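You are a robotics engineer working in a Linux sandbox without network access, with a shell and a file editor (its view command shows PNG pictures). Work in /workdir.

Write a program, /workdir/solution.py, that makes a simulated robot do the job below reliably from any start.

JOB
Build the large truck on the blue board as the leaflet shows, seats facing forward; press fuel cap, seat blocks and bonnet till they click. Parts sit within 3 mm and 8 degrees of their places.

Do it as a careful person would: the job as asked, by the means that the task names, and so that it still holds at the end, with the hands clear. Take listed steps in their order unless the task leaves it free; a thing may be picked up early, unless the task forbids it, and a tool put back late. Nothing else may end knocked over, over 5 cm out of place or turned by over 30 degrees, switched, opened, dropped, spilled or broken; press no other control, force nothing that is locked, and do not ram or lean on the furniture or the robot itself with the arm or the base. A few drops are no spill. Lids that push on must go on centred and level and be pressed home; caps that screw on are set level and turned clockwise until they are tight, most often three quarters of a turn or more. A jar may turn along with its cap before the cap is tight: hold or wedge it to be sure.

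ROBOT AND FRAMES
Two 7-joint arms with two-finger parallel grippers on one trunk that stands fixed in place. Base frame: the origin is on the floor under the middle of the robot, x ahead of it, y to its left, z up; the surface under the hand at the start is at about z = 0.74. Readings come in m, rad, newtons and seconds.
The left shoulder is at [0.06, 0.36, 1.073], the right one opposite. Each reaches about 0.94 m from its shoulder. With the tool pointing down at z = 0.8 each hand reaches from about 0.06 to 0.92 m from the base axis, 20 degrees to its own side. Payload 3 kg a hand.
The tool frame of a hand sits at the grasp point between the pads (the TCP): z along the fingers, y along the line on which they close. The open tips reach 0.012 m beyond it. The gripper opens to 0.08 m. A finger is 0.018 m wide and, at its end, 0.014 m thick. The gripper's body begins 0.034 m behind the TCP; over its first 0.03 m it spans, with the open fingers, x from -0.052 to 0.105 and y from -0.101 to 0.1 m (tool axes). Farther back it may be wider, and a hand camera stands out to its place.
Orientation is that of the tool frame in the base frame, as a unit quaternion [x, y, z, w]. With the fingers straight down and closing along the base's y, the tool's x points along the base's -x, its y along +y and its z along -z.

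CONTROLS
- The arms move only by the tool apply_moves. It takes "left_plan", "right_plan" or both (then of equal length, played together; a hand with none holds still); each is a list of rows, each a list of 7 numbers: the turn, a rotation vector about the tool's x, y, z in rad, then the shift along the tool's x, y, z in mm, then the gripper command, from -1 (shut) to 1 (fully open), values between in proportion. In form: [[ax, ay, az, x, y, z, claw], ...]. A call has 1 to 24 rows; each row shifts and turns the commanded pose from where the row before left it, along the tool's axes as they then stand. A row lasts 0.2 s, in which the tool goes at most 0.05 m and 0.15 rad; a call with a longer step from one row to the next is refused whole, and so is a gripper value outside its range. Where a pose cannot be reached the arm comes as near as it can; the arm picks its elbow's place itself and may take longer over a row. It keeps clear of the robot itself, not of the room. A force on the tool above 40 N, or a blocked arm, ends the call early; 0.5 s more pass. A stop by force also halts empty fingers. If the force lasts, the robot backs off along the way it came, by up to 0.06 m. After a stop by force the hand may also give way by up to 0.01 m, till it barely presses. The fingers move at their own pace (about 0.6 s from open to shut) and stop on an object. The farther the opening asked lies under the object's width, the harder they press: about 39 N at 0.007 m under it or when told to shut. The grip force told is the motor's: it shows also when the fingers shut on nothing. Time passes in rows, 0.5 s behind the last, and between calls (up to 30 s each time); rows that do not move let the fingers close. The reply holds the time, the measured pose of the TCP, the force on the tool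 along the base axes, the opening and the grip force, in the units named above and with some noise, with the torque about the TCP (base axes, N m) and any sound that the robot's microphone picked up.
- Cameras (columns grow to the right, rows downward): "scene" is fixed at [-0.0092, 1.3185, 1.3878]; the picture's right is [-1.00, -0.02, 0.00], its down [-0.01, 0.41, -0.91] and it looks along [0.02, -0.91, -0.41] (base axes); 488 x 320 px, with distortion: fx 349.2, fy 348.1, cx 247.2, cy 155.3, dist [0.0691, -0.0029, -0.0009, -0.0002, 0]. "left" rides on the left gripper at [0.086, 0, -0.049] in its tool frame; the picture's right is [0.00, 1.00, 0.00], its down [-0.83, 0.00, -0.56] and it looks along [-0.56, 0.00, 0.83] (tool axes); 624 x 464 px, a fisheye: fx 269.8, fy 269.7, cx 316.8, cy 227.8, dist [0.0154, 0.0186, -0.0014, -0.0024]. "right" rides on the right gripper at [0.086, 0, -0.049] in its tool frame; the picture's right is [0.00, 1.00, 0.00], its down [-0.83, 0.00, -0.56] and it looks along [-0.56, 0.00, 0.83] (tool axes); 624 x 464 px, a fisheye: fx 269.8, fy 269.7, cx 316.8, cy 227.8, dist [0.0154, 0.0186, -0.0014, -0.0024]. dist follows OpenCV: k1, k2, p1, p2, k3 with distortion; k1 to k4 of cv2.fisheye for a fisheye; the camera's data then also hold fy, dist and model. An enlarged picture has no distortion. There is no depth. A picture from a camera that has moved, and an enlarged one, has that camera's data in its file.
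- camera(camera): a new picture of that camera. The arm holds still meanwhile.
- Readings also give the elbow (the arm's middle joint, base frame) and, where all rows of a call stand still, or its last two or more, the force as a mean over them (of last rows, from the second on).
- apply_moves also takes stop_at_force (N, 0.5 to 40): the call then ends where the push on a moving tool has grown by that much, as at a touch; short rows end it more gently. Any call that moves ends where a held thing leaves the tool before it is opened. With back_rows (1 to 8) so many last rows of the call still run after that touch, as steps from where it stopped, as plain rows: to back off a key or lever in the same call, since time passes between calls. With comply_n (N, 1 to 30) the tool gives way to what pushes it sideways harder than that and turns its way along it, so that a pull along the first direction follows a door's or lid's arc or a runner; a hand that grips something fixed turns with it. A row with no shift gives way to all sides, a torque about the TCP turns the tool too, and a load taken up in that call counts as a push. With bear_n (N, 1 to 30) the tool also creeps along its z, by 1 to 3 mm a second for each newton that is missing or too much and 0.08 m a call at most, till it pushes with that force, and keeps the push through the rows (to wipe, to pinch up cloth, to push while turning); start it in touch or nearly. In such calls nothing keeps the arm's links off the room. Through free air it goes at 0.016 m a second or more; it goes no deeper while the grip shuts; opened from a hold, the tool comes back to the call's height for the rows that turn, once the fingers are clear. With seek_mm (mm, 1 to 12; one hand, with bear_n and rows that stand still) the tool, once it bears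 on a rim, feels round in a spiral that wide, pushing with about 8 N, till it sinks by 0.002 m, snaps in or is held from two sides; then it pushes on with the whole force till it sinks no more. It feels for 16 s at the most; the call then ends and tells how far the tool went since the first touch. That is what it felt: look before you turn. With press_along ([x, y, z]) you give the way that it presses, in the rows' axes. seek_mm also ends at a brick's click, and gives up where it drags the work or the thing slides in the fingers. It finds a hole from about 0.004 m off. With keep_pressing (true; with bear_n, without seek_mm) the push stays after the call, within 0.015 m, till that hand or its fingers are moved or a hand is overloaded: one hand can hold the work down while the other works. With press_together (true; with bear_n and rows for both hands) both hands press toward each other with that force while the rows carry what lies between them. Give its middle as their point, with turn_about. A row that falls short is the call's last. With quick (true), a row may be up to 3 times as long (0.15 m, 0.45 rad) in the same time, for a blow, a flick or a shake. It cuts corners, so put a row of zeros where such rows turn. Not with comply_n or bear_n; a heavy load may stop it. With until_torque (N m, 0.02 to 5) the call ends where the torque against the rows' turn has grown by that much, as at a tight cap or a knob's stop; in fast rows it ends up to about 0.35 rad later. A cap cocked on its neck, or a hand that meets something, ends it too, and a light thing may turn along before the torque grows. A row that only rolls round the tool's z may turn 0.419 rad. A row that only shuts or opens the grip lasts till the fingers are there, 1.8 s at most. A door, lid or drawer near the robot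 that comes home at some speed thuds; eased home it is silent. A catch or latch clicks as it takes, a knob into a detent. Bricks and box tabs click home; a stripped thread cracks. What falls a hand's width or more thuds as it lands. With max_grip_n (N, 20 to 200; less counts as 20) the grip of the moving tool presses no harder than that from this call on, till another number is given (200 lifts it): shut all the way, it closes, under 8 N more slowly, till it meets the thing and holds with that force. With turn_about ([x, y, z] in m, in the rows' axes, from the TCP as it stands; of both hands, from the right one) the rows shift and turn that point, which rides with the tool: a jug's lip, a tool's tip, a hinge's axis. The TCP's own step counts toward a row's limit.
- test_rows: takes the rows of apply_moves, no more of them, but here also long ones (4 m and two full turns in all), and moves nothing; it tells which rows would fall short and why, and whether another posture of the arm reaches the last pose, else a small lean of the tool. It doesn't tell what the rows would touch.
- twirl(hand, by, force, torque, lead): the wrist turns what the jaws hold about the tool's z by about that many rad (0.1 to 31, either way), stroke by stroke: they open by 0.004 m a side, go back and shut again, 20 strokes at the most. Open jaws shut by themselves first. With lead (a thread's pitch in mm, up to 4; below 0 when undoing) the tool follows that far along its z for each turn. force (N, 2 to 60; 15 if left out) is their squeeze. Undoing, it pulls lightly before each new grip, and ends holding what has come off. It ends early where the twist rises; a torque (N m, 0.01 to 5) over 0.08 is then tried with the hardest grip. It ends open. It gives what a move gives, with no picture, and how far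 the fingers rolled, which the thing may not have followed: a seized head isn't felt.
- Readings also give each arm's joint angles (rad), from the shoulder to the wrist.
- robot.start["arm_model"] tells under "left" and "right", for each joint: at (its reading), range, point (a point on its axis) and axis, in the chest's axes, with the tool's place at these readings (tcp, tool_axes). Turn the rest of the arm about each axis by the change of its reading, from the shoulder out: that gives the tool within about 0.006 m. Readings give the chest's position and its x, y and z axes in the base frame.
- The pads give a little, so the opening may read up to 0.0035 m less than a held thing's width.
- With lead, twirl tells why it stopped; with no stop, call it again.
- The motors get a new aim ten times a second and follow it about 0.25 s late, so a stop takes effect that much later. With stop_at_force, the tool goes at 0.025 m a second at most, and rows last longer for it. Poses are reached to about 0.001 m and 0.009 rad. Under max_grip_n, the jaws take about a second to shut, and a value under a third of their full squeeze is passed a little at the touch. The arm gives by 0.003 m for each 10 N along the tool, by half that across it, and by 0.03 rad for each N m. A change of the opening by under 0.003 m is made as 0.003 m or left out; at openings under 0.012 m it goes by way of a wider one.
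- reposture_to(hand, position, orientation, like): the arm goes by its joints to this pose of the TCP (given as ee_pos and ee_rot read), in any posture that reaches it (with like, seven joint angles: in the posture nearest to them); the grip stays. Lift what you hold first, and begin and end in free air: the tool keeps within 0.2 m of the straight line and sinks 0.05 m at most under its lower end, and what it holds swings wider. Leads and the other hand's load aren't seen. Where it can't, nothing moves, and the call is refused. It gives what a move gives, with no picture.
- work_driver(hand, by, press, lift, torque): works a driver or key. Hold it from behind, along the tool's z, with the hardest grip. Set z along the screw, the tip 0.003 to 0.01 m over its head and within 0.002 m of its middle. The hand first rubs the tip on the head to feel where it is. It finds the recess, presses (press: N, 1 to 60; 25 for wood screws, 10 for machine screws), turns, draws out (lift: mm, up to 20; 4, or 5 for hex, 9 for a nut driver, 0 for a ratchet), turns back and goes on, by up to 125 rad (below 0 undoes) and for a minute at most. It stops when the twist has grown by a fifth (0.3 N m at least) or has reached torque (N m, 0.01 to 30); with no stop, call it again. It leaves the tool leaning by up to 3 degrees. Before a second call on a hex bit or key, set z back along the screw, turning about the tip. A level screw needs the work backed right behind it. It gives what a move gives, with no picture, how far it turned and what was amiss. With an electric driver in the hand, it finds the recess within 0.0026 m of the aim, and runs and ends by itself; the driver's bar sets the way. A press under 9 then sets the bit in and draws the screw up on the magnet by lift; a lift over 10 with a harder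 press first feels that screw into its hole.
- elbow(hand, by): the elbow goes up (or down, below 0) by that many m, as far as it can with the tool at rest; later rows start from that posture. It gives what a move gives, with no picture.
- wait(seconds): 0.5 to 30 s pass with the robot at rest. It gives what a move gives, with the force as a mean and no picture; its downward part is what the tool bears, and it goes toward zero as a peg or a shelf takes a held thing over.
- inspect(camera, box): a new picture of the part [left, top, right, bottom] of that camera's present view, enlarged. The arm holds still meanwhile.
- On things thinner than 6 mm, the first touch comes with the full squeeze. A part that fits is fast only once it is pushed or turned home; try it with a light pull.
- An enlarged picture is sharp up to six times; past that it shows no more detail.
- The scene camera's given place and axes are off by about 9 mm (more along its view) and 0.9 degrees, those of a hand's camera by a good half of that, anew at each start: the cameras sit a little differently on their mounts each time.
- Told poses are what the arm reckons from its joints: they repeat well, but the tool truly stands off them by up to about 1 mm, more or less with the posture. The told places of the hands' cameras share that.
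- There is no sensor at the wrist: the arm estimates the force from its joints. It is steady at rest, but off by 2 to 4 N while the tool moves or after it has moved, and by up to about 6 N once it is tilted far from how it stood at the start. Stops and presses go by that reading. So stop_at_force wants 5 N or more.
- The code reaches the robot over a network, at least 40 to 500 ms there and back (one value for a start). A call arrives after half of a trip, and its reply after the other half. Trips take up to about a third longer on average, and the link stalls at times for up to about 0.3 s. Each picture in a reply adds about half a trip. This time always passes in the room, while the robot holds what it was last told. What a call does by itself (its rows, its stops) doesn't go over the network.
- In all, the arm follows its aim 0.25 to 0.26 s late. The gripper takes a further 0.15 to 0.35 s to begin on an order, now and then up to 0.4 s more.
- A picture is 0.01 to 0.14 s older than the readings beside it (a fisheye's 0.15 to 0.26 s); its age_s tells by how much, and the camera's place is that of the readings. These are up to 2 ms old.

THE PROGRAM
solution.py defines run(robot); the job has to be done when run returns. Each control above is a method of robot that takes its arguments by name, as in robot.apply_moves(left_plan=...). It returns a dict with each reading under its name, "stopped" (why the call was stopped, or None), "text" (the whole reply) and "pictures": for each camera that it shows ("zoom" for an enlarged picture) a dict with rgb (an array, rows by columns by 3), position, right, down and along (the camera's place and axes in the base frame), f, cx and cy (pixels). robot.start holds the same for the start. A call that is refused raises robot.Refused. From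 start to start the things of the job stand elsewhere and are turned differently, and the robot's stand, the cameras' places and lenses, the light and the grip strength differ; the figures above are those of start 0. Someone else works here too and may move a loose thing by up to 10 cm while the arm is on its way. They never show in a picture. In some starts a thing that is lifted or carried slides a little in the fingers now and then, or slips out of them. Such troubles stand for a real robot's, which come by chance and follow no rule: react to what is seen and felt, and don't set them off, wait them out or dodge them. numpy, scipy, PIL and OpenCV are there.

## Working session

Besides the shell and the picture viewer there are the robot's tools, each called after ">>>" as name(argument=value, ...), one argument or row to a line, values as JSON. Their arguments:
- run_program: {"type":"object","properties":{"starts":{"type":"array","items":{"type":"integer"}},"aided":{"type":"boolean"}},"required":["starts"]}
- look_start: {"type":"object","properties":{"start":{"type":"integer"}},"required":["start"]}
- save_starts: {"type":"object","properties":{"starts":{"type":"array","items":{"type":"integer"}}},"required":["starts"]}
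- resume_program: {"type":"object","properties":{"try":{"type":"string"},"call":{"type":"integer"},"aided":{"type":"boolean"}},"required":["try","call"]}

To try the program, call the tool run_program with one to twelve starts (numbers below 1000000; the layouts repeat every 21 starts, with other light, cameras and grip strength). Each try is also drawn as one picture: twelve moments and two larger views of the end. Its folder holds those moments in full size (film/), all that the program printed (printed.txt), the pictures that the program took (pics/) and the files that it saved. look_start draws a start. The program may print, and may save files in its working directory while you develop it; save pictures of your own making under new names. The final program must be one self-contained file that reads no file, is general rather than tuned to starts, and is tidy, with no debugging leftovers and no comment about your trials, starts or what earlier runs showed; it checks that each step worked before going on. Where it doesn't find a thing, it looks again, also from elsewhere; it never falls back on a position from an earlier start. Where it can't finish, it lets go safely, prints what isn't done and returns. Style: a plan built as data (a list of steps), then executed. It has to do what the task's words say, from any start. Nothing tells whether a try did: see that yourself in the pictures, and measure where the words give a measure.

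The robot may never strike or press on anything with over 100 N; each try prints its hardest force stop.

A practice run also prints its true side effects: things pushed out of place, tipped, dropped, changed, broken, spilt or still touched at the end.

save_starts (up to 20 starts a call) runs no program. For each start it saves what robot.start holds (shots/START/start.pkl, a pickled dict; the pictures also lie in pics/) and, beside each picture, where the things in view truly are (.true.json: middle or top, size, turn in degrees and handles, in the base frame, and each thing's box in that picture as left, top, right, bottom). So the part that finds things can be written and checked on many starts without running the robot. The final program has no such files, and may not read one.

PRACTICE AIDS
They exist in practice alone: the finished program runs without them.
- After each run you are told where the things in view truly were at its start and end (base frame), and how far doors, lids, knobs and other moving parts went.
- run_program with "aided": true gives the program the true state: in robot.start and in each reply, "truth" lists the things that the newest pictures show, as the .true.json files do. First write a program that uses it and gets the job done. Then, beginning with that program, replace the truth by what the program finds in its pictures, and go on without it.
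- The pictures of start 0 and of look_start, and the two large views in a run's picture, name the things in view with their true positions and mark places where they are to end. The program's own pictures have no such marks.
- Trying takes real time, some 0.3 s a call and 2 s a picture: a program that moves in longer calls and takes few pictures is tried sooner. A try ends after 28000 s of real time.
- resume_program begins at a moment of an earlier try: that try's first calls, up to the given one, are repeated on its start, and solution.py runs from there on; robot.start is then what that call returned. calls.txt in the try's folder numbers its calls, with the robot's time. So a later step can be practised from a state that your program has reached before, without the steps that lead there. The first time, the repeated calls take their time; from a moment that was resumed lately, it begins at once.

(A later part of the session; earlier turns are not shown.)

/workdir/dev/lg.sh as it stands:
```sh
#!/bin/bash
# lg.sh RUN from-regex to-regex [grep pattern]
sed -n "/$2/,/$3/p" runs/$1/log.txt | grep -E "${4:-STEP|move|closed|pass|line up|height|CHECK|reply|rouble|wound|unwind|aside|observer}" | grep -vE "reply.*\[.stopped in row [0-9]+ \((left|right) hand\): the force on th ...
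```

```bash
cd /workdir; cat src/d_arms.py src/e_scene.py
```

```text
# ---------------------------------------------------------------- the arms

FULL_OPENING = 80 * MM
TIP = 12 * MM
GIVE = 0.25 * MM
GRIP_FORCE, THIN = 20, 5 * MM
ROW_SHIFT, ROW_TURN, MOST_ROWS = 45 * MM, 0.14, 24
DOWN = np.diag([-1.0, 1.0, -1.0])
FINGER = Shape([layers((9, (0, 14.5), 12), (10.5, (0, 26), -21), (10.5, (0, 26), -34))], spacing=2.0)
PALM = Shape([layers((20, 103, -34), (30, 105, -70), (32, 105, -145)), box((-53, -20), 17, (-43, -80)),
              box((73, 112), 14, (-47, -82)), layers(((73, 95), 12, -70), ((20, 40), 12, -85), ((20, 60), 12, -105)),
              lathe((48, -105), (60, -150), (60, -260), sides=12)], spacing=6.0)
FINGER_POINTS = np.vstack([FINGER.corners, FINGER.points, FINGER.skin[FINGER.skin_normals[:, 2] > 0.9]])[::2]
PALM_POINTS = np.vstack([PALM.corners, PALM.points[::2], PALM.skin[PALM.skin_normals[:, 2] > 0.5]])
PALM_FRONT = Shape(PALM.solids[:1], spacing=50.0)
LINK_RADIUS = 0.07
POSTURE = np.array([-0.5, 0.1, 0.55, 2.2, 0.0, 0.9, 0.0])


def finger_poses(opening):
    return [frame(np.multiply.outer(opening, (0, side / 2, 0)), np.diag([side, side, 1.0])) for side in SIDES]


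def hand_bodies(pose, opening):
    """The hand as (shape, pose) pairs."""
    return [(PALM, pose), *((FINGER, pose @ finger) for finger in finger_poses(opening))]


def backed(pose, distance):
    """The tool's pose, drawn back along its fingers."""
    return shifted(pose, -distance * pose[..., :3, 2])


def pointing(yaw, pitch=0.0):
    """The tool's rotation with the fingers down, pitched toward its camera and then yawed, in degrees."""
    return at(yaw=yaw)[:3, :3] @ DOWN @ at(pitch=pitch)[:3, :3]


def lean_and_yaw(rotation):
    """Splits a rotation of the tool into a yaw, with the fingers down, and a lean that follows it."""
    fingers = rotation[..., 2]
    lean = unit(np.cross(fingers, UP)) * np.arccos(np.clip(-fingers[..., 2:], -1, 1))
    level = turn_matrix(-lean) @ rotation
    return lean, np.arctan2(-level[..., 1, 0], -level[..., 0, 0])


def camera_pose(picture):
    left, _, right = np.linalg.svd(np.stack([picture["right"], picture["down"], picture["along"]], 1))
    return frame(picture["position"], left @ right)


class Arm:
    """One arm with its hand and camera. Both arms share the latest readings and a list of sounds heard."""

    def __init__(self, robot, hand, readings, sounds):
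        self.robot, self.hand, self.readings, self.sounds = robot, hand, readings, sounds
        self.side = 1 if hand == "left" else -1
        model = robot.start["arm_model"][hand]
        chest = frame(robot.start["chest position"], np.transpose(robot.start["chest axes"]))
        self.zero, self.limits = np.array(model["at"]), np.array(model["range"])
        self.axes = unit(np.array(model["axis"]) @ chest[:3, :3].T)
        self.pivots = moved(chest, np.array(model["point"]))
        self.zero_pose = chest @ frame(model["tcp"], Rotation.from_matrix(np.transpose(model["tool_axes"])).as_matrix())
        self.lens = robot.start["pictures"][hand]
        self.mount = inverse(self.told) @ camera_pose(self.lens)
        self.mount_error = self.error = np.eye(4)
        self.white = np.zeros(3, np.float32)
        self.aim_opening = FULL_OPENING
        self.other = self.load = self.hold = self.width = None
        self.misses = []

    def reading(self, name):
        return np.array(self.readings[f"{self.hand}_{name}"], float)

    @property
    def told(self):
        return frame(self.reading("ee_pos"), Rotation.from_quat(self.reading("ee_rot")).as_matrix())

    @property
    def pose(self):
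        """The tool's pose, corrected by what its camera last saw of the fixed things."""
        return self.error @ self.told

    @property
    def opening(self):
        return float(self.reading("opening"))

    @property
    def load_pose(self):
        return self.pose @ self.hold

    def bodies(self):
        return hand_bodies(self.pose, self.opening)

    def blockers(self):
        """What may hide things from this hand's camera."""
        return [(PALM_FRONT, self.pose), *self.bodies()[1:], *self.other.bodies()]

    # kinematics

    def chain(self, joints):
        """For rows of joint angles: the tool's poses and the joints' axes and pivots."""
        pose, axes, pivots = frame(np.zeros((len(joints), 3))), [], []
        for axis, pivot, angles in zip(self.axes, self.pivots, (joints - self.zero).T):
            axes.append(pose[:, :3, :3] @ axis)
            pivots.append(pose[:, :3, :3] @ pivot + pose[:, :3, 3])
            turn = turn_matrix(angles[:, None] * axis)
            pose = pose @ frame(pivot - turn @ pivot, turn)
        return pose @ self.zero_pose, np.stack(axes, 1), np.stack(pivots, 1)

    def heading(self, poses):
        """The direction from the shoulder to the wrist."""
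        reach = backed(poses, 0.21)[..., :3, 3] - self.pivots[0]
        return np.arctan2(reach[..., 1], reach[..., 0])

    def unwound(self, poses):
        """The lean and yaw of poses, the yaw counted within the wrist's range."""
        lean, yaw = lean_and_yaw(poses[..., :3, :3])
        return lean, nearest_angle(yaw, self.heading(poses) - self.side * np.pi / 4)

    def solve(self, poses):
        """Joint angles with the elbow up and a little out, and how awkward they are: infinite if out of reach."""
        heading, sense = self.heading(poses), np.sign(self.axes[0, 2])
        joints = np.tile(POSTURE, (len(poses), 1))
        joints[:, 0] += sense * heading
        joints[:, 6] += sense * (heading - self.unwound(poses)[1])
        low, high = self.limits[:, 0] + 0.06, self.limits[:, 1] - 0.06
        for _ in range(20):
            reached, axes, pivots = self.chain(joints)
            miss = difference(poses, reached) * [1, 1, 1, 0.3, 0.3, 0.3]
            slopes = np.concatenate([np.cross(axes, reached[:, None, :3, 3] - pivots), 0.3 * axes], -1)
            wish = 0.3 * (np.clip(joints, low + 0.3, high - 0.3) - joints) + (POSTURE - joints) * [0, 0, 0.3, 0, 0, 0, 0]
            gram = np.swapaxes(slopes, 1, 2) @ slopes
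            wanted = miss - (wish[:, None] @ slopes)[:, 0]
            step = wish + (slopes @ np.linalg.solve(gram + 3e-4 * np.eye(6), wanted[..., None]))[..., 0]
            joints = np.clip(joints + step / np.maximum(1, norm(step) / 0.6)[:, None], low, high)
        cramped = np.maximum(0, 1 - np.minimum(joints - low, high - joints) / 0.45)
        stretched = np.maximum(0, 1 - np.sqrt(np.abs(np.linalg.eigvalsh(gram)[:, 0])) / 0.09)
        awkward = 2 * (cramped ** 2).sum(1) + 4 * stretched ** 2 + 0.1 * joints[:, 4] ** 2
        for missed in self.misses:
            awkward += 6 * (norm(difference(poses, missed) * [1, 1, 1, 0.15, 0.15, 0.15]) < 0.08)
        return joints, np.where(norm(miss) < 2 * MM, awkward, np.inf)

    def is_wound_up(self, stuck):
        """Whether the arm has drifted so that a joint is needlessly near its end, or at all if it is stuck."""
        joints = np.array([self.reading("joint angles"), self.solve(self.pose[None])[0][0]])
        spare, usual = np.abs(joints[..., None] - self.limits).min(-1)
        return ((spare < 0.22) & (usual > spare + 0.25)).any() or (stuck and np.ptp(joints, axis=0).max() > 0.9)

    def links(self, joints=None):
        """Points along the middle of the arm, from the elbow to the wrist's end."""
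        joints = self.reading("joint angles")[None] if joints is None else joints
        poses, _, pivots = self.chain(joints)
        forearm = [pivots[:, 3] + share * (pivots[:, 4] - pivots[:, 3]) for share in np.linspace(0, 1, 7)]
        return np.stack([*forearm, backed(poses, 0.21)[:, :3, 3]], 1)

    # motion

    def line(self, start, goal, shift=ROW_SHIFT):
        """Poses, one row apart, from just after the start to the goal."""
        (lean, goal_lean), (yaw, goal_yaw) = self.unwound(np.array([start, goal]))
        way = goal[:3, 3] - start[:3, 3]
        if norm(difference(self.pose, start)[3:]) < 0.05:
            twist = self.reading("joint angles")[[4, 6]].sum()
            yaw = nearest_angle(yaw, self.heading(start) - np.sign(self.axes[0, 2]) * twist)
        if norm(difference(goal, start)[3:]) < 0.3:
            goal_yaw = nearest_angle(goal_yaw, yaw)
        turn = norm(goal_lean - lean) + abs(goal_yaw - yaw)
        count = int(max(1, np.ceil(norm(way) / shift), np.ceil(turn / ROW_TURN)))
        share = np.arange(1, count + 1)[:, None] / count
        rotations = turn_matrix(lean + share * (goal_lean - lean)) @ turn_matrix((yaw + share * (goal_yaw - yaw)) * UP)
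        return list(frame(start[:3, 3] + share * way, rotations @ DOWN))

    def rows(self, poses):
        steps = inverse(np.array([self.pose, *poses[:-1]])) @ np.array(poses)
        claws = np.full(len(steps), 2 * self.aim_opening / FULL_OPENING - 1)
        return np.c_[turn_vector(steps[:, :3, :3]), steps[:, :3, 3] / MM, claws].tolist()

    def call(self, control, **arguments):
        try:
            reply = getattr(self.robot, control)(**arguments)
        except self.robot.Refused as refusal:
            raise Trouble(f"the robot refused: {refusal}") from refusal
        self.readings.update(reply)
        self.sounds += [reply["heard"]] if reply.get("heard") else []
        if reply.get("stopped") or "heard" in reply or any("reach" in k for k in reply) or "seek_mm" in arguments: log("  reply", self.hand, self.reading("force"), [l[:130] for l in reply["text"].splitlines() if not l.startswith(("left_", "right_", "chest", "head", "t:")) and "joints allow" not in l])  #dev
        return reply

    def follow(self, poses, **options):
        """Moves the tool through poses for as long as it keeps to them; returns why it was stopped, if it was."""
        rows = self.rows(poses)
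        for first in range(0, len(rows), MOST_ROWS):
            if first and not self.is_at(poses[first - 1], 12 * MM):
                break
            reply = self.call("apply_moves", **{f"{self.hand}_plan": rows[first:first + MOST_ROWS]}, **options)
            if reply["stopped"]:
                return reply["stopped"]
        return None

    def is_at(self, goal, distance):
        miss = difference(goal, self.pose)
        return norm(miss[:3]) < distance and norm(miss[3:]) < 10 * distance

    def glide(self, goal, settle=1):
        """A short, gentle move through free air."""
        return self.follow(self.line(self.pose, goal, 12 * MM) + [goal] * settle)

    def feel(self, goal, force=8.0, step=4 * MM, via=None):
        """A slow move that ends at a touch."""
        poses = self.line(self.pose, goal, step) if via is None else self.line(self.pose, via, step) + self.line(via, goal, step)
        return self.follow(poses, stop_at_force=force)

    def seek(self, force):
        """Feels round for a hole under the tool and pushes down into it."""
        return self.follow([self.pose] * 2, bear_n=force, seek_mm=2, press_along=(-self.pose[2, :3]).tolist())

    def ease_off(self):
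        """Backs away from a push until the tool bears next to nothing."""
        for _ in range(3):
            push = self.reading("force")
            if norm(push) < 6:
                return
            self.follow([shifted(self.pose, GIVE * push)] * 2)

    def open_to(self, opening):
        self.aim_opening = float(np.clip(opening, 0, FULL_OPENING))
        self.follow([self.pose])

    def shut_on(self, width):
        """Grips gently. A limit on the force acts too late on thin things, so for them the opening does it."""
        self.aim_opening = width - 2.5 * MM if width < THIN else 0.0
        self.follow([self.pose] * 2, max_grip_n=GRIP_FORCE)

    def grips(self, width):
        """Whether the fingers are held apart by something about this wide."""
        return self.opening > max(width / 2, width - 4.5 * MM)

    def has_clicked(self):
        return any("snap" in sound or "click" in sound for sound in self.sounds)

    # sight

    def fisheye(self, points, camera):
        """Where points show in the camera's own picture."""
        local = moved(inverse(camera), points)
        angle = np.arctan2(norm(local[..., :2]), local[..., 2])
        bent = angle * np.polyval([*self.lens["dist"][::-1], 1], angle ** 2)
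        return [self.lens["cx"], self.lens["cy"]] + self.lens["f"] * bent[..., None] * unit(local[..., :2])

    def camera_at(self, eye, rotation):
        """The tool's pose that puts the camera at a point."""
        return frame(eye - rotation @ self.mount[:3, 3], rotation)

    def picture(self, points):
        """An enlarged view of the points."""
        size = np.array(self.lens["rgb"].shape[1::-1])
        pixels = np.clip(self.fisheye(points, self.told @ self.mount @ self.mount_error), 0, size)
        side = np.clip(np.ptp(pixels, axis=0).max(), size[0] / 6, 0.7 * size[1])
        corner = np.clip((pixels.min(0) + pixels.max(0) - side) / 2, 0, size - side)
        corners = np.r_[corner, corner + side].astype(int).tolist()
        picture = self.call("inspect", camera=self.hand, box=corners)["pictures"]["zoom"]
        view = View(picture, camera_pose(picture) @ self.mount_error, self.white)
        view.blockers = self.blockers()
        return view


# ---------------------------------------------------------------- what is where, and moving through it

ARM_GAP = 45 * MM


class Relief:
    """A height map of the scene, kept with several safety margins."""
    MARGINS = np.array([0, 1, 2, 4, 8, 20])
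    SIZE = np.array([900, 1400])

    def __init__(self, site, rasters):
        self.first = np.round(site[:2, 3] / MM).astype(int) - [400, 700]
        self.table = site[2, 3] + TABLE_LEVEL * MM
        self.heights = np.full(self.SIZE, self.table, np.float32)
        for _, top, first in rasters:
            start = first - self.first
            low, high = np.clip(start, 0, self.SIZE), np.clip(start + top.shape, 0, self.SIZE)
            if (high > low).all():
                window = self.heights[low[0]:high[0], low[1]:high[1]]
                np.maximum(window, top[low[0] - start[0]:high[0] - start[0], low[1] - start[1]:high[1] - start[1]], window)
        kernels = [cv2.getStructuringElement(form, (3, 3)) for form in (cv2.MORPH_CROSS, cv2.MORPH_RECT)]
        grown, self.levels = self.heights, []
        for margin in range(1, self.MARGINS[-1] + 1):
            grown = cv2.dilate(grown, kernels[margin % 2])
            if margin in self.MARGINS:
                self.levels.append((grown + 0.8 * margin * MM).ravel())

    def cells(self, points):
        x, y = (np.clip((points[..., k] / MM + 0.5).astype(int) - self.first[k] - (points[..., k] < 0), 0, self.SIZE[k] - 1)
                for k in (0, 1))
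        return x * self.SIZE[1] + y

    def height(self, points):
        return self.heights.ravel()[self.cells(points)]

    def shows(self, points, eyes):
        """Which of the points can be seen from each eye."""
        rays = points[:, None] + np.linspace(0.03, 0.6, 30)[:, None] * (eyes[:, None, None] - points[:, None])
        return (self.height(rays) < rays[..., 2]).all(-1)

    def room(self, points):
        """The margin in millimetres that each set of points keeps."""
        cells = self.cells(points)
        return self.MARGINS[sum((level[cells] <= points[..., 2]).all(-1).astype(int) for level in self.levels)]


@dataclass(eq=False)
class Part:
    kind: str
    pose: np.ndarray = None
    last_seen: np.ndarray = None
    built: bool = False
    failures: int = 0
    not_at: tuple = ()

    @property
    def shape(self):
        return SHAPES[self.kind]

    @property
    def centre(self):
        return moved(self.pose, self.shape.centre)

    def lose(self, point):
        self.not_at += () if self.pose is None else (self.pose,)
        self.pose, self.last_seen = None, point


class Scene:
    """The fixed things, the parts and the arms. A part has no pose while it is held or lost."""
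    BALL = LINK_RADIUS * np.vstack([np.eye(3), -np.eye(3), unit(np.array(list(itertools.product(SIDES, SIDES, [-1.0]))))])

    def __init__(self, robot):
        readings, sounds = dict(robot.start), []
        self.arms = left, right = [Arm(robot, hand, readings, sounds) for hand in ("left", "right")]
        left.other, right.other = right, left
        self.site = self.truck = self.leaflet = self.current = None
        self.parts = [Part(kind) for kind, count in COUNTS.items() for _ in range(count)]
        self.rasters = {}

    def loose_things(self, without=None):
        """The parts that lie or are held somewhere known, as (shape, pose) pairs."""
        lying = [(part.shape, part.pose) for part in self.parts if part.pose is not None and part is not without]
        return lying + [(arm.load.shape, arm.load_pose) for arm in self.arms if arm.load not in (None, without)]

    def lost(self):
        return [part for part in self.parts if part.pose is None and all(part is not arm.load for arm in self.arms)]

    def free_arms(self):
        return [arm for arm in self.arms if not arm.load]

    def obstacles(self, without=None):
        return [(TRUCK, self.truck), (STANDS, self.site), *self.loose_things(without)]

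    def is_on_table(self, points):
        """Whether a part could lie at level positions: not beyond the table's edge or the leaflet's foot."""
        points = np.concatenate([points[..., :2], np.full_like(points[..., :1], self.site[2, 3])], -1)
        possible = moved(inverse(self.site), points)[..., 1] > TABLE_EDGE * MM - 0.01
        return possible if self.leaflet is None else possible & (LEAFLET.distance(moved(inverse(self.leaflet), points)) > 0)

    def relief(self, *without):
        things = {TRUCK: self.truck, STANDS: self.site, BOARD: self.site}
        things.update({LEAFLET_ZONE: self.site} if self.leaflet is None else {LEAFLET: self.leaflet})
        things.update({part: part.pose for part in self.parts if part.pose is not None and part not in without})
        for thing, pose in things.items():
            shape = thing.shape if isinstance(thing, Part) else thing
            if thing not in self.rasters or norm(moved(pose - self.rasters[thing][0], shape.corners)).max() > 0.3 * MM:
                self.rasters[thing] = pose, shape.raster(pose)
        return Relief(self.site, [self.rasters[thing][1] for thing in things])

    def move_truck(self, pose):
        for part in self.parts:
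            if part.built:
                part.pose = pose @ inverse(self.truck) @ part.pose
        self.truck = pose

    @staticmethod
    def hand_points(arm, opening=None):
        """Points on the hand and on what it holds, in the tool's frame."""
        fingers = [moved(pose, FINGER_POINTS) for pose in finger_poses(arm.opening if opening is None else opening)]
        load = [moved(arm.hold, arm.load.shape.hull_points)] if arm.load else []
        return np.vstack([PALM_POINTS, *fingers, *load])

    def gap_to_other(self, arm, poses, joints):
        """How near the arm comes to the other one at each pose."""
        other = arm.other
        links, other_links = arm.links(joints), other.links()[0]
        points, other_points = moved(poses, self.hand_points(arm)[::5]), moved(other.pose, self.hand_points(other)[::5])
        gaps = [norm(links[:, :, None] - other_links).min((1, 2)) - 2 * LINK_RADIUS,
                norm(links[:, :, None] - other_points).min((1, 2)) - LINK_RADIUS,
                norm(points[:, :, None] - other_links).min((1, 2)) - LINK_RADIUS]
        bodies = other.bodies() + ([(other.load.shape, other.load_pose)] if other.load else [])
        return np.min(gaps + [shape.distance(moved(inverse(pose), points)).min(1) for shape, pose in bodies], 0)

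    def arm_is_clear(self, arm, joints, relief):
        """For rows of joint angles: whether the arm keeps off the scene and off the other arm's base."""
        links, base = arm.links(joints), arm.other.pivots[0, :2]
        palm = moved(arm.chain(joints)[0], PALM.corners)
        off_base = (norm(links[..., :2] - base).min(1) > 0.205) & (norm(palm[..., :2] - base).min(1) > 0.14)
        return off_base & (relief.room((links[:, :, None] + self.BALL).reshape(len(joints), -1, 3)) >= 20)

    def route(self, arm, goal, gap):
        """Poses that lead up and across to a place over the goal, as low as is safe; None if there are none."""
        start, points, relief = arm.pose, self.hand_points(arm), self.relief()
        first_gap = min(gap, self.gap_to_other(arm, start[None], arm.reading("joint angles")[None])[0] - 10 * MM)
        for lift, inward in itertools.product(np.arange(0, 0.32, 0.025), (0, 0.12, -0.12)):
            level = min(start[2, 3], goal[2, 3]) + lift
            first, last = (shifted(pose, max(0, level - pose[2, 3]) * UP) for pose in (start, goal))
            across = arm.line(first, last)
            if inward:
                middle = shifted(across[len(across) // 2], (-inward, 0, 0))
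                across = arm.line(first, middle) + arm.line(middle, last)
            checked = np.array([pose for a, b in zip([first, *across], across) for pose in [a, *arm.line(a, b, 15 * MM)]])
            if relief.room(moved(checked, points)).min() < 20:
                continue
            rise = arm.line(start, first, 30 * MM) + [first] if first[2, 3] > start[2, 3] + MM else []
            poses = np.array(rise + across + arm.line(last, goal, 25 * MM))
            joints, awkward = arm.solve(poses)
            leaving = norm(poses[:, :3, 3] - start[:3, 3]) < 0.1
            if (np.isfinite(awkward) & self.arm_is_clear(arm, joints, relief) | leaving).all():
                if (self.gap_to_other(arm, poses, joints) > np.where(leaving, first_gap, gap)).all():
                    return rise + across + [last]
        return None

    def sink(self, arm, start, goal):
        """Comes down to a goal from over it, by feel once it is near anything."""
        poses = np.array([start, *arm.line(start, goal, 5 * MM)])
        near = poses[self.relief().room(moved(poses, self.hand_points(arm))) >= 20].reshape(-1, 4, 4)[-1:]
        for pose in near:
            stopped = not arm.is_at(pose, 2 * MM) and arm.follow([start, *arm.line(start, pose, 20 * MM), pose])
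            if stopped:
                return stopped
        return not arm.is_at(goal, 2 * MM) and arm.feel(goal, step=5 * MM)

    def go(self, arm, goal, gap):
        """Takes the tool to a pose in free air if there is a way; tells whether it got there."""
        poses = self.route(arm, goal, gap)
        if poses is None:
            return False
        stopped = arm.follow(poses)
        if not stopped and arm.is_at(poses[-1], 12 * MM):
            sag = arm.links(arm.solve(poses[-1][None])[0])[0, 0, 2] - arm.links()[0, 0, 2]
            if sag > 0.06:
                arm.call("elbow", hand=arm.hand, by=float(sag))
            stopped = self.sink(arm, poses[-1], goal)
        if stopped and not (arm.is_at(goal, 4 * MM) and (not arm.load or arm.grips(arm.width))):
            raise Trouble(f"the {arm.hand} hand was stopped: {stopped}")
        return arm.is_at(goal, 4 * MM)

    def travel(self, arm, goal, gaps=(ARM_GAP,), may_clear=True):
        """Takes the tool to a pose; the arm is unwound and the other one makes way if that is needed."""
        unwindings, may_clear = 2, may_clear and not arm.other.load
        while True:
            start = arm.pose
            arrived = any(self.go(arm, goal, gap) for gap in gaps)
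            if unwindings and arm.is_wound_up(stuck=not arrived and not (may_clear and arm.is_at(start, MM))):
                unwindings = unwindings - 1 if self.unwind(arm) else 0
            elif arrived:
                return
            elif may_clear:
                may_clear, unwindings = False, max(1, unwindings)
                self.park(arm.other)
            else:
                arm.misses.append(goal)
                raise Trouble(f"the {arm.hand} hand has no clear way")

    def home(self, arm):
        return frame((0.42, 0.7 * arm.side, self.site[2, 3] + 0.32), pointing(30 * arm.side))

    def park(self, arm):
        if not arm.is_at(self.home(arm), 0.02):
            self.travel(arm, self.home(arm), (ARM_GAP, 5 * MM), may_clear=False)

    def swing_to(self, arm, pose):
        """Goes by the joints to a pose, in the arm's usual posture, if the way is clear; tells whether it did."""
        (usual,), (awkward,) = arm.solve(pose[None])
        joints, relief = np.linspace(arm.reading("joint angles"), usual, 40), self.relief()
        poses = arm.chain(joints)[0]
        if np.isinf(awkward) or relief.room(moved(shifted(poses, -0.03 * UP), self.hand_points(arm))).min() < 20:
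            return False
        if not self.arm_is_clear(arm, joints, relief).all() or self.gap_to_other(arm, poses, joints).min() < ARM_GAP:
            return False
        told = inverse(arm.error) @ pose
        try:
            arm.call("reposture_to", hand=arm.hand, position=told[:3, 3].tolist(),
                     orientation=Rotation.from_matrix(told[:3, :3]).as_quat().tolist(), like=usual.tolist())
        except Trouble as trouble:
            log("swing", trouble)  #dev
            return False
        return True

    def unwind(self, arm):
        """Rises until there is room for the arm to swing back into its usual posture; tells whether it has."""
        log("unwind", arm.hand, arm.reading("joint angles"))  #dev
        for _ in range(6):
            if self.swing_to(arm, arm.pose) or self.swing_to(arm, self.home(arm)):
                log("unwound", arm.hand, _, arm.pose[:3, 3], arm.reading("joint angles"))  #dev
                return True
            if arm.pose[2, 3] < self.site[2, 3] + 0.35:
                arm.glide(shifted(arm.pose, 0.06 * UP))
        return False

    def way_up(self, arm):
        """How far the tool has to rise to be well clear of everything."""
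        points = np.vstack([self.hand_points(arm), self.hand_points(arm, FULL_OPENING)])
        heights = np.arange(0, 0.2, 0.005)
        return heights[np.argmax(self.relief().room(moved(shifted(arm.pose, heights[:, None] * UP), points)) >= 20)]

    def rise_clear(self, arm):
        height = self.way_up(arm)
        if height:
            arm.glide(shifted(arm.pose, height * UP), settle=0)

    def look(self, arm, target, radius):
        """A view round a point from where the arm is, set right by the fixed things in it."""
        camera = arm.pose @ arm.mount
        across = unit(np.cross(target - camera[:3, 3], camera[:3, :2].T))
        view = arm.picture(target + radius * np.vstack([across, -across]))
        told = view.pose
        truck = locate(view, self.site, self.truck, self.loose_things(), arm.told[:3, 3])
        if truck.count > 60:
            self.move_truck(truck.pose)
        arm.error = view.pose @ inverse(told)
        view.blockers = arm.blockers()
        draw_edges(view.fixed_edges, view, [(TRUCK, self.truck), (STANDS, self.site)], 1)
        log("look", arm.hand, truck.score, truck.count, truck.tries, difference(arm.pose, arm.told) * 1e3, (difference(self.truck, self.site) * 1e3)[[0, 1, 5]]); save_view(view, scene=self)  #dev
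        return view

    def vantage(self, arms, target, distance, rate):
        """The arm and pose that look at a point best; rate gives the cost of each place for the camera."""
        slants = [(0, 0)] + [(slant, azimuth) for slant in (15, 30, 45, 56, 66) for azimuth in range(0, 360, 30)]
        eyes = target + distance * np.array([at(yaw=azimuth, pitch=slant)[:3, 2] for slant, azimuth in slants])
        rotations = np.array([pointing(yaw, pitch) for yaw in range(0, 360, 30) for pitch in (-35, -15, 0, 20)])
        rated, relief, choices = np.repeat(rate(eyes), len(rotations)), self.relief(), []
        for arm in arms:
            poses = arm.camera_at(eyes[:, None], rotations).reshape(-1, 4, 4)
            sight = unit((inverse(poses @ arm.mount) @ np.r_[target, 1])[:, :3])
            off_centre = np.hypot(sight[:, 0] / 0.55, (sight[:, 1] + 0.22) / 0.36)
            turn = np.abs(arm.unwound(poses)[1] - arm.unwound(arm.pose)[1])
            cost = rated + 0.5 * off_centre ** 2 + 0.25 * turn + 2 * norm(poses[:, :3, 3] - arm.pose[:3, 3])
            cost += 10 * max(0, -arm.side * target[1])
            index = np.flatnonzero((off_centre < 1) & (sight[:, 2] > 0) & np.isfinite(cost))
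            index = index[relief.room(moved(poses[index], self.hand_points(arm)[::3])) >= 20]
            index = index[np.argsort(cost[index])[:250]]
            if len(index):
                joints, awkward = arm.solve(poses[index])
                crowded = self.gap_to_other(arm, poses[index], joints) < ARM_GAP + 15 * MM
                usable = self.arm_is_clear(arm, joints, relief) & (~crowded | (arm.other.load is None))
                cost = np.where(usable, cost[index] + awkward + crowded, np.inf)
                choices.append((cost.min(), arm, poses[index[cost.argmin()]]))
        cost, arm, pose = min(choices, key=lambda choice: choice[0], default=(np.inf, None, None))
        if not np.isfinite(cost):
            raise Trouble("no camera gets a view of the place")
        return arm, pose

    def take_vantage(self, arms, target, distance, rate):
        """Brings a camera to a good place, farther off if need be, and returns its arm."""
        for farther in (1, 1.2, 1.35):
            try:
                arm, pose = self.vantage(arms, target, farther * distance, rate)
                self.travel(arm, pose)
                return arm
            except Trouble as trouble:
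                log("no vantage", farther, trouble)  #dev
                continue
        raise Trouble("no camera gets a view of the place")

    def view_of(self, target, distance, radius, rate=None):
        """Takes a view from a good place, by default from straight overhead."""
        rate = rate or (lambda eyes: 30 * (1 - unit(eyes - target)[:, 2]))
        return self.look(self.take_vantage(self.free_arms(), target, distance, rate), target, radius)
```

```bash
cd /workdir; cat src/b_models.py; cat dev/main_exp.py; cat dev/rv.py; cat dev/t_plan.py
```

```text
# ---------------------------------------------------------------- the kit
# Sizes are in millimetres. The truck's frame lies on the board under the truck's middle,
# with x toward its front and y to its left.

POCKETS = [(x, y) for x in (-38.0, 10.0) for y in (28.0, -28.0)]
DOORWAYS = [(x, y) for y in (57.5, -57.5) for x in (-28.0, 28.0)]
DOOR_STANDS = [(x, y) for x in (-245.0, -355.0) for y in (20.0, 85.0)]
SEAT_STANDS = [(x, -145.0) for x in (-140.0, -75.0, -10.0, 55.0)]
JAMBS = ((52.7, 55.2), (59.8, 62))
TABLE_LEVEL, TABLE_EDGE = -5.0, -226.0


def around(centre, half):
    return centre - half, centre + half


def truck_shape():
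    pockets = [(around(x, 14.2), around(y, 15.2)) for x, y in POCKETS] + [((43.8, 58.2), 42.2)]
    solids = [box(60.4, 62, (20, 32)), *pierced(60.4, 55.2, (32, 37), pockets),
              box((71.6, 144.7), 40.6, (25, 44)), *pierced((71.6, 144.7), 40.6, (44, 66), [((71.6, 140.7), 36.9)]),
              *pierced((79.1, 132.8), 21.9, (44, 51), [((83.7, 128.2), 17.25)]),
              box((-144.7, -71.6), 40.6, (25, 54)),
              *pierced((-144.7, -71.6), 40.6, (54, 66), [((-140.7, -71.6), 36.9)]),
              lathe((5, 53), (5, 67), (3.8, 70), pose=at(-107)),
              lathe((4.5, 66), (4.5, 71), (3.7, 72.5), pose=at(-88, -51))]
    for end in SIDES:
        solids += pierced((60.4 * end, 71.6 * end), 62, (48, 66), [((63.8 * end, 68.3 * end), 52.1)])
        solids += [box((60.4 * end, 71.6 * end), 62, (20, 48)), box((144.7 * end, 151 * end), 58, (22, 30))]
        for side in SIDES:
            solids += [box((71.6 * end, 144.7 * end), (40.6 * side, 62 * side), (58, 66)),
                       lathe((27, -10), (27, 10), pose=at(107 * end, 51 * side, 27, roll=90)),
                       box((53.3 * end, 60.4 * end), (55.2 * side, 59.8 * side), (32, 62))]
            solids += [box((49.3 * end, 60.4 * end), (a * side, b * side), (37, 62)) for a, b in JAMBS]
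    for side in SIDES:
        solids += [box(60.4, (59.8 * side, 62 * side), (32, 37)), box(2.8, (55.2 * side, 59.8 * side), (32, 62))]
        solids += [box(6.8, (a * side, b * side), (37, 62)) for a, b in JAMBS]
    return Shape(solids, spacing=3.0)


def stands_shape():
    solids = []
    for x, y in SEAT_STANDS:
        solids += pierced(18, 15, (0, 10), [(3.4, 7.4)], at(x, y))
    for x, y in DOOR_STANDS:
        solids += pierced(30, 7, (0, 10), [(25.6, 2.2)], at(x, y))
    for x in (-300.0, -377.0):
        solids += pierced(7, 57, (0, 10), [(2.4, 52.2)], at(x, -110))
    solids += pierced(12, 47, (0, 10), [(7.2, 42.2)], at(-230, -110))
    return Shape(solids, spacing=3.0)


BOARD_X, BOARD_Y = (-430.0, 430.0), (-200.0, 130.0)
TRUCK = truck_shape()
STANDS = stands_shape()
BOARD = Shape([box(BOARD_X, BOARD_Y, (TABLE_LEVEL, 0))], spacing=12.0)
LEAFLET = Shape([layers((212, (-3, 175), 0), (212, (145, 175), 265))], spacing=20.0)
LEAFLET_ZONE = Shape([layers((700, (155, 500), TABLE_LEVEL), (700, (305, 500), 262))], spacing=100.0)


def panel_shape(facing, windows):
    """A panel whose wings point along x times facing."""
    solids = [box(2, 52, (0, 58))]
    for side in SIDES:
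        solids += [box(2, (52 * side, 60 * side), (16, 58)),
                   box((2 * facing, 11 * facing), (55 * side, 60 * side), (16, 58))]
    marks = [edge for side in SIDES for y, z in windows for edge in window(2 * side, y, z, side)]
    return Shape(solids, marks, colour="wood")


def window(x, y, z, side, swap=False):
    """The straight parts of a rounded window frame on an upright face."""
    (y0, y1), (z0, z1) = span(y), span(z)
    lines = [[(x, y0 + 4, level), (x, y1 - 4, level)] for level in (z0, z1)]
    lines += [[(x, edge, z0 + 4), (x, edge, z1 - 4)] for edge in (y0, y1)]
    order = [1, 0, 2] if swap else [0, 1, 2]
    return [edge for line in lines
            for edge in outline(np.array(line)[:, order], np.array([side, 0, 0])[order], closed=False)]


SHAPES = {
    "door": Shape([box(25, 2, (0, 72))], colour="wood",
                  marks=[edge for side in SIDES for edge in window(2 * side, 18.8, (41, 66), side, swap=True)]),
    "back panel": panel_shape(1, [(20, (35, 50.5))]),
    "windscreen": panel_shape(-1, [((3, 47), (24, 52)), ((-47, -3), (24, 52))]),
    "seat": Shape([box(15, 16, (0, 8.8), bevel=2), box((-15, -8), 16, (8.8, 36.8), bevel=2),
                   box((-14.6, -8.8), 8, (36.8, 44.8), bevel=1.7), box(3, 7, (-9.1, 0))],
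                  spacing=1.5, colour="green"),
    "fuel cap": Shape([lathe((8.4, 0), (8.4, 12.8), (7.3, 14))], circle(4.8, 0, -1), 1.5, "red"),
    "spare tyre": Shape([lathe((26.6, 0), (26.6, 20))], colour="grey",
                        marks=circle(14.5, 19) + circle(14.5, 1, -1)),
    "dashboard": Shape([layers((6, 41, 0), (7, 42, 1), (7, 42, 26.2)), box((-9, 7), 44, (26.2, 42.3), bevel=2),
                        lathe((11.6, -0.5), (11.6, 0.5), pose=at(-15.5, 28, 42.2, pitch=-65))], colour="grey"),
    "engine": Shape([box(22, 17, (0, 13.3)), lathe((7.5, 13.3), (7.5, 18.5))]
                    + [box(20.2, (8 * side, 16.3 * side), (12, 18.4), bevel=1.5) for side in SIDES], colour="grey"),
    "roof": Shape([layers((72, 64, 0), (72, 64, 7.8), (68, 60, 10.2)), lathe((20, 10.2), (20, 22.2))],
                  spacing=3.0, colour="wood"),
    "bonnet": Shape([box(34, 36.5, (0, 6.5)), layers((34.6, 44, 6.5), (34.6, 44, 8.3), (32, 41.4, 10.7)),
                     box(20, 15, (9, 21), bevel=1.5)], colour="wood"),
    "seat block": Shape([layers((12.8, 13.8, 0), (14, 15, 1.2), (14, 15, 9)),
                         *pierced(14, 15, (9, 17.7), [(3.3, 7.3)])], spacing=1.5, colour="wood"),
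}
COUNTS = {kind: 4 if kind in ("seat block", "seat", "door") else 1 for kind in SHAPES}
STAND_POSES = {"door": [at(x, y) for x, y in DOOR_STANDS],
               "back panel": [at(-300, -110)], "windscreen": [at(-377, -110)]}
QUARTER_TURNS = Rotation.create_group("O").as_matrix()
LEANS = np.array([at(pitch=tilt) for tilt in (0, -4.5, 4.5)])
SPINS = [at(yaw=yaw) for yaw in range(0, 360, 15)]
SYMMETRIES = {kind: np.array(SPINS[::12] if kind in ("seat block", "engine", "bonnet", "door", "roof") else SPINS[:1])
              for kind in SHAPES}
SYMMETRIES["fuel cap"] = np.array(SPINS)
SYMMETRIES["spare tyre"] = np.array(SPINS + [spin @ at(z=20, roll=180) for spin in SPINS])


def apart(kind, pose, other):
    """How far a part's corners would have to move between two poses that may differ by a symmetry."""
    corners = np.array(list(itertools.product(*zip(SHAPES[kind].low, SHAPES[kind].high))))
    return norm(moved(pose @ SYMMETRIES[kind], corners) - moved(other, corners)).max(1).min()
import warnings; warnings.filterwarnings("ignore", "Gimbal")
LAST = 99
def run(robot):
    scene = begin(robot)
    if not STATE:
        calibrate(scene); checkpoint(scene, "cal")
        survey(scene); checkpoint(scene, "s0")
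    k = 0
    try:
        for k, step in enumerate(PLAN):
            if k < sum(p.built for p in scene.parts): continue
            log("=== STEP", k, step.kind)
            if not carry_out(scene, step): print("FAILED step", k); break
            checkpoint(scene, "s%d" % (k + 1))
            if k >= LAST: break
        else:
            withdraw(scene)
    except Exception as e:
        print(k, repr(e)); log(traceback.format_exc())
    print("%d built, t %.0f real %.0f cpu %.0f" % (sum(p.built for p in scene.parts), Recorder.t, time.time() - _T0, time.process_time()))
from rp import *
def scene_at(run,v):
    s=int(run.rsplit('start',1)[1]); st=pickle.load(open(run+'/start_small.pkl','rb'))
    class Rb: start=dict(st,pictures={k:dict(p,rgb=np.zeros(p['rgb'],np.uint8)) for k,p in st['pictures'].items()})
    sc=Scene(Rb); d=v.extra['state']; sc.site,sc.leaflet=d['site'],d['leaflet']; sc.truck=d.get('truck',d['site']); sc.arms[0].readings.update(d['readings'])
    for p,q in zip(sc.parts,d['parts']): p.__dict__.update(q)
    for a,q in zip(sc.arms,d['arms']): a.__dict__.update(q); a.load=None if q['load'] is None else sc.parts[q['load']]
    return sc
def view_calls(run): return sorted(int(os.path.basename(f)[5:-4]) for f in glob.glob(run+'/view_[0-9]*.pkl'))
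if __name__=='__main__':
    # rv.py RUN [-n] call... : overlays of what the program believed
    run='runs/'+sys.argv[1]; R=replies(run); C=view_calls(run); ims=[]; names=[]
    for c in [a for a in sys.argv[2:] if a[0]!='-']:
        c=min(C,key=lambda k:abs(k-int(c))); v=saved_view(run,c,R); sc=scene_at(run,v)
        ims.append(overlay(v,[] if '-n' in sys.argv else sc.obstacles())); names.append(str(c))
    sheet('/tmp/a.png',ims,names=names,sc=1 if len(ims)<3 else 0.7 if len(ims)<7 else 0.5)
def scene_cp(run,name,call=None,R=None):
    class V: extra=dict(state=pickle.load(open(f'{run}/cp_{name}.pkl','rb')))
    sc=scene_at(run,V)
    if call: sc.arms[0].readings.update((R or replies(run))[call-first_call(run)][2])
    return sc
from sv import *
def deg(T): l,y=lean_and_yaw(T[:3,:3]); return '%d/%d'%(np.degrees(norm(l)),np.degrees(y))
for s in map(int,sys.argv[1:]):
    sc,V=survey_data(s); F,sc.leaflet=pickle.load(open('dev/found%d.pkl'%s,'rb')); t0=time.time(); line=''
    for p,(k,q) in zip(sc.parts,F): p.pose=q
    for st in PLAN:
        t=time.time(); tg=sc.site@st.place@SYMMETRIES[st.kind]
        ps=[p for p in sc.parts if p.kind==st.kind and not p.built and p.pose is not None]
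        ms=[m for m in (best_move(sc,p,tg) for p in ps) if m]
        if not ms:
            line+='%s NONE '%st.kind
            for p in ps:
                P,w,c,r=grasps(p.kind); rel=sc.relief(p); line+='(%d %d)'%(np.isfinite(stance_costs(rel,p.pose@P,w+APPROACH_GAP)).sum(),np.isfinite(stance_costs(rel,tg[0]@P,w+RELEASE_GAP)).sum())
            if ps: ps[0].pose=tg[0]; ps[0].built=True
            continue
        m=min(ms,key=lambda m:m.cost); a,b=m.grips[0],m.grips[-1]
        if m.cost>9: line+='%s %s%.1f w%.0f %s %s %s| '%(st.kind.split()[-1][:3],a.arm.hand[0],m.cost,a.width*1e3,deg(m.part.pose@a.grasp),'' if a is b else '>%s %s w%.0f>'%(deg(m.meeting@a.grasp),deg(m.meeting@b.grasp),b.width*1e3),deg(m.target@b.grasp))
        m.part.pose=m.target; m.part.built=True
    print(s,line,round(time.time()-t0))
```

```bash
cd /workdir; ls runs/025_start7 | head -40; W=200 dev/lg.sh 025_start7 "STEP 5 " "ZZZ" "." | head -50
```

```text
calls.txt
cp_cal.pkl
cp_s0.pkl
cp_s1.pkl
cp_s2.pkl
cp_s3.pkl
cp_s4.pkl
cp_s5.pkl
film
film.png
log.txt
pics
printed.txt
replies.pkl
solution.py
start_small.pkl
view_100.pkl
view_102.pkl
view_111.pkl
view_113.pkl
view_118.pkl
view_127.pkl
view_128.pkl
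view_130.pkl
view_131.pkl
view_141.pkl
view_143.pkl
view_146.pkl
view_157.pkl
view_158.pkl
view_160.pkl
view_161.pkl
view_163.pkl
view_164.pkl
view_174.pkl
view_176.pkl
view_181.pkl
view_194.pkl
view_196.pkl
view_199.pkl
[217] === STEP 5 dashboard
[219] look left 0.3 731 6 [0.9 0.1 0.0 -0.3 -0.0 1.12] [-0.4 0.0 9.95]
[219] refit dashboard 0.4 [-0.2 -1.2 -1 -1.3 12.5 -1.7 ]
[221] look left 0.5 2 1 [0.9 -0.2 0.0 -0.0 -1.4 0.38] [-0.4 0.0 9.95]
[221] refit dashboard 0.5 [-0.5 1.0 0.2 -2.4 1.0 1.96]
[221] joint 0.3 [-0.1 1.0 0.6 0.5 0.9 -2.3 ] [-226.3 115.4 -0.2 -82.5 -0.3 0.05]
[221] Trouble there is no way to grasp the dashboard 
[223] look left 0.3 748 6 [1.2 0.3 0.1 -0.5 1.2 1.79] [-0.3 0.2 10.81]
[223] refit dashboard 0.4 [0.1 -0.9 -0.6 -0.7 -0.0 2.67]
[225] look left 0.0 1 1 [1.3 -0.1 0.4 -0.2 -1.8 1.26] [-0.3 0.2 10.81]
[225] refit dashboard 0.5 [-0.1 0.8 0.8 -3.0 0.3 3.23]
[225] joint 0.4 [-0.0 1.0 0.5 2.5 0.9 -0.57] [-226.4 115.5 -0.3 -82.3 -0.3 -0.05]
[225] Trouble there is no way to grasp the dashboard 
[227] look left 0.3 750 6 [1.0 0.4 0.2 -0.8 1.2 1.45] [-0.4 0.1 11.73]
[227] refit dashboard 0.4 [0.0 -0.8 -0.5 -2.5 -0.6 0.33]
[229] look left 0.2 6 1 [1.1 -0.0 0.2 -0.0 -1.4 1.25] [-0.4 0.1 11.73]
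[229] refit dashboard 0.5 [-0.2 0.8 0.5 -2.0 -0.0 2.73]
[229] joint 0.4 [-0.1 0.8 0.4 1 0.5 -0.9 ] [-226.4 115.4 -0.4 -82.4 -0.4 0.03]
[229] Trouble there is no way to grasp the dashboard 
[231] look left 0.3 738 5 [0.9 0.5 0.1 0.0 1.1 1.73] [-0.5 0.1 12.74]
[231] refit dashboard 0.4 [0.1 -0.8 -0.4 -0.1 -0.9 0.57]
[233] look left 0.3 4 1 [1.2 -0.0 0.4 -0.0 -1.6 1.26] [-0.5 0.1 12.74]
[233] refit dashboard 0.5 [-0.2 0.7 0.5 -3.3 0.1 3.46]
[233] joint 0.4 [-0.1 0.8 0.4 1.2 0.8 -0.53] [-226.4 115.5 -0.3 -82.4 -0.3 -0.03]
[233] Trouble there is no way to grasp the dashboard 
[235] look left 0.3 655 5 [0.7 -0.0 -0.1 0.4 -0.2 1.41] [-0.4 0.0 11.17]
[235] refit dashboard 0.4 [0.0 -1.5 -0.7 -1 -2.3 0.86]
[237] look left 0.3 4 1 [1.2 -0.1 0.1 -0.2 -1.6 1.03] [-0.4 0.0 11.17]
[237] refit dashboard 0.5 [-0.2 1.3 0.8 -4.8 1.5 3.22]
[237] joint 0.4 [-0.1 1.5 0.7 3.7 2.5 -1.4 ] [-226.4 115.4 -0.3 -82.4 -0.3 -0.18]
[237] Trouble there is no way to grasp the dashboard 
[239] look left 0.3 653 4 [0.6 -0.0 -0.1 0.7 -0.6 1.09] [-0.5 -0.0 11.21]
[239] refit dashboard 0.4 [0.1 -1.3 -0.6 -3.7 -2.9 1.4 ]
[241] look left 0.3 5 1 [1.3 -0.0 0.2 -0.1 -1.6 1.43] [-0.5 -0.0 11.21]
[241] refit dashboard 0.5 [-0.2 1.2 0.6 -3.3 2.2 3.09]
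[241] joint 0.4 [-0.1 1.3 0.7 2.7 2.7 -0.83] [-226.5 115.4 -0.2 -82.4 -0.3 -0.13]
[241] Trouble there is no way to grasp the dashboard 
[243] look left 0.3 710 5 [0.8 0.2 0.1 0.2 0.0 1.7 ] [-0.5 0.0 11.71]
[243] refit dashboard 0.4 [0.1 -1.1 -0.6 -3.3 -1.2 0.77]
[245] look left 0.3 4 1 [1.2 -0.0 0.2 -0.1 -1.6 1.49] [-0.5 0.0 11.71]
[245] refit dashboard 0.5 [-0.2 0.9 0.6 -3.2 0.4 3.43]
[245] joint 0.4 [-0.1 1.1 0.5 2.4 1.4 -0.65] [-226.4 115.5 -0.3 -82.4 -0.3 -0.07]
[245] Trouble there is no way to grasp the dashboard 
[247] look left 0.3 667 6 [0.9 -0.2 0.0 0.3 -0.5 1.43] [-0.4 0.1 10.6 ]
[247] refit dashboard 0.4 [0.0 -1.2 -0.6 -1.4 -2.2 0.2 ]
[249] look left 0.3 6 1 [1.2 -0.1 -0.2 0.0 -1.9 0.45] [-0.4 0.1 10.6 ]
[249] refit dashboard 0.5 [-0.4 1.1 0.4 -3.1 1.7 2.14]
[249] joint 0.4 [-0.1 1.1 0.6 1.2 1.2 -1.4 ] [-226.3 115.4 -0.3 -82.4 -0.3 -0.05]
[249] Trouble there is no way to grasp the dashboard 
[251] look left 0.3 651 3 [0.6 -0.3 0.0 0.4 -0.1 1.69] [-0.4 0.1 10.45]
```

```bash
cd /workdir; export OMP_NUM_THREADS=1 OPENBLAS_NUM_THREADS=1; python3 dev/rv.py 025_start7 219 221; ls runs/025_start7/film | head -20
```

```text
00_0s.png
01_25s.png
02_49s.png
03_76s.png
04_108s.png
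05_176s.png
06_246s.png
07_309s.png
08_386s.png
09_486s.png
10_608s.png
11_756s.png
```

View /tmp/a.png

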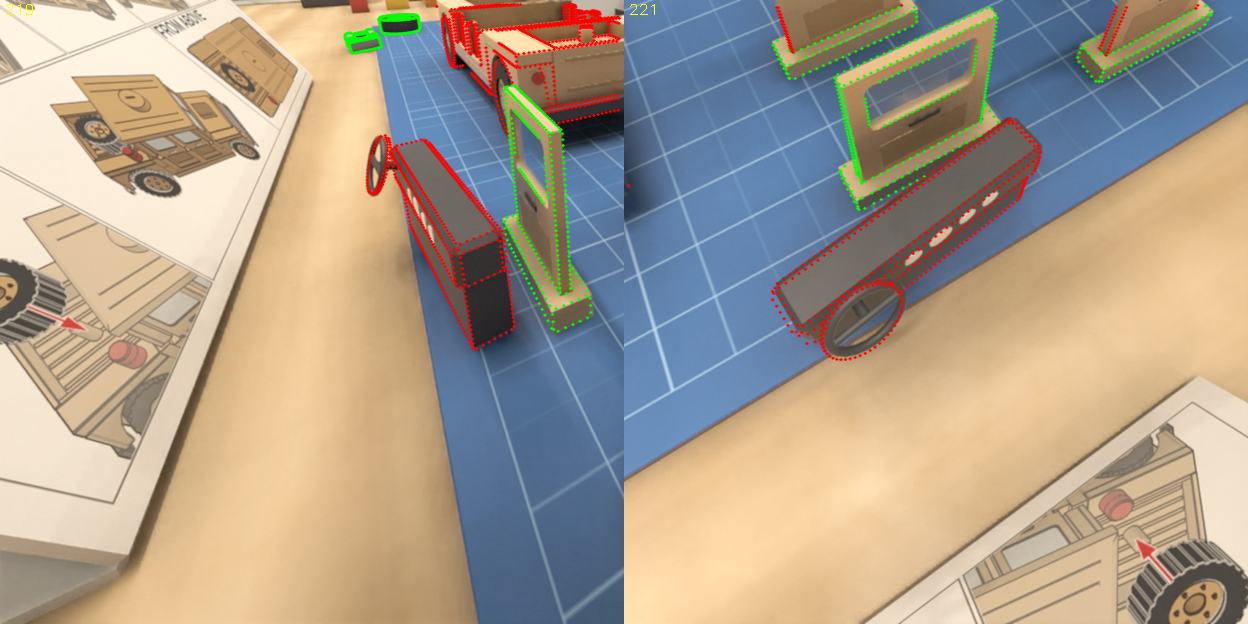

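```bash
cd /workdir; W=190 dev/lg.sh 025_start1 "STEP 13 " "ZZZ" "." | grep -v " look " | head -70
```

```text
[751] === STEP 13 windscreen
[754] refit windscreen 0.5 [0.6 0.5 1.1 -11.2 1.3 0.99]
[754] move 1.5 [('left', 4, ([-0., 2., 55., -90., -30., -180.]))]
[759] refit windscreen 0.4 [-1.1 -3.1 1.6 -91.3 25.7 -1.74]
[761] closed 3.9 4.0 [-0.3 -0 -0.7 0 -3.3 0 ] 19.8
[764] DROP windscreen [-377.2 -111.2 80.6 -0.0 -0.3 -0.11]
[766] Trouble the left hand was stopped: the held thing left the tool 
[774] identify windscreen False 0.2 [-371.2 -110.2 0.9 0.3 -11.2 0.26]
[776] refit windscreen 0.0 [2.0 7.5 -3.9 150.7 -56.3 92.19]
[776] Trouble the windscreen was not where it had been 
[784] identify windscreen False 0.1 [-370.9 -108.6 -1.0 0.9 -11.9 2.67]
[784] identify windscreen True 0.6 [-375.8 -110.2 12.6 -171.2 -88.9 172.71]
[786] refit windscreen 0.6 [0.0 0.1 -0.1 -7.4 3 2.56]
[788] refit windscreen 0.6 [0 1.6 -0 15.5 2.9 -0.5 ]
[788] joint 0.5 [0.0 1.5 0.4 10.3 2.0 -0.8 ] [-377.4 -110.2 13.0 171 -89.1 -169.44]
[788] aside windscreen left 58.0 4.2 [8 3 29 -75 0 98.]
[791] refit windscreen 0.6 [-0.0 -1.8 -0.8 -3.0 -5.8 -1.97]
[791] joint 0.4 [-0.1 -0.0 -0.1 1.9 1.6 0.03] [-377.3 -110.3 12.8 162.7 -89.2 -161.22]
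[793] closed 56.9 58.0 [-0.5 0 -0.1 -0 -0.1 0 ] 18.8
[794] put down windscreen [164.9 -145.2 11.8 -78.1 -89.3 -160.61]
[804] refit windscreen 0.6 [-0.3 2.8 -1.8 3.0 9.8 18.45]
[806] refit windscreen 0.6 [0.0 1.0 0.0 -1.9 2.2 -1.21]
[806] joint 0.5 [-0.2 0.7 -0.7 -1.9 6.8 -1.81] [161.7 -145.9 10.3 81.5 -89.6 40.58]
[806] move 6.3 [('right', 58, ([8., 16., 29., -60., 0., 90.])), ('left', 4, ([-0., -10., 55., 90., -30., 180.]))]
[812] refit windscreen 0.6 [0.1 0.2 0.6 -2.3 0.4 2.53]
[812] joint 0.5 [0.0 0.0 0.1 0.8 -0.2 0.33] [161.6 -145.8 10.4 73.3 -89.6 48.84]
[814] closed 57.5 58.0 [0.5 -0 -0.4 0 -6.0 0 ] 19.4
[818] Trouble the left hand has no clear way 
[820] Trouble the left hand has no clear way 
[822] Trouble the left hand has no clear way 
[824] Trouble the left hand has no clear way 
[826] Trouble the left hand has no clear way 
[828] Trouble the left hand has no clear way 
[830] Trouble the left hand has no clear way 
[832] Trouble the left hand has no clear way 
```

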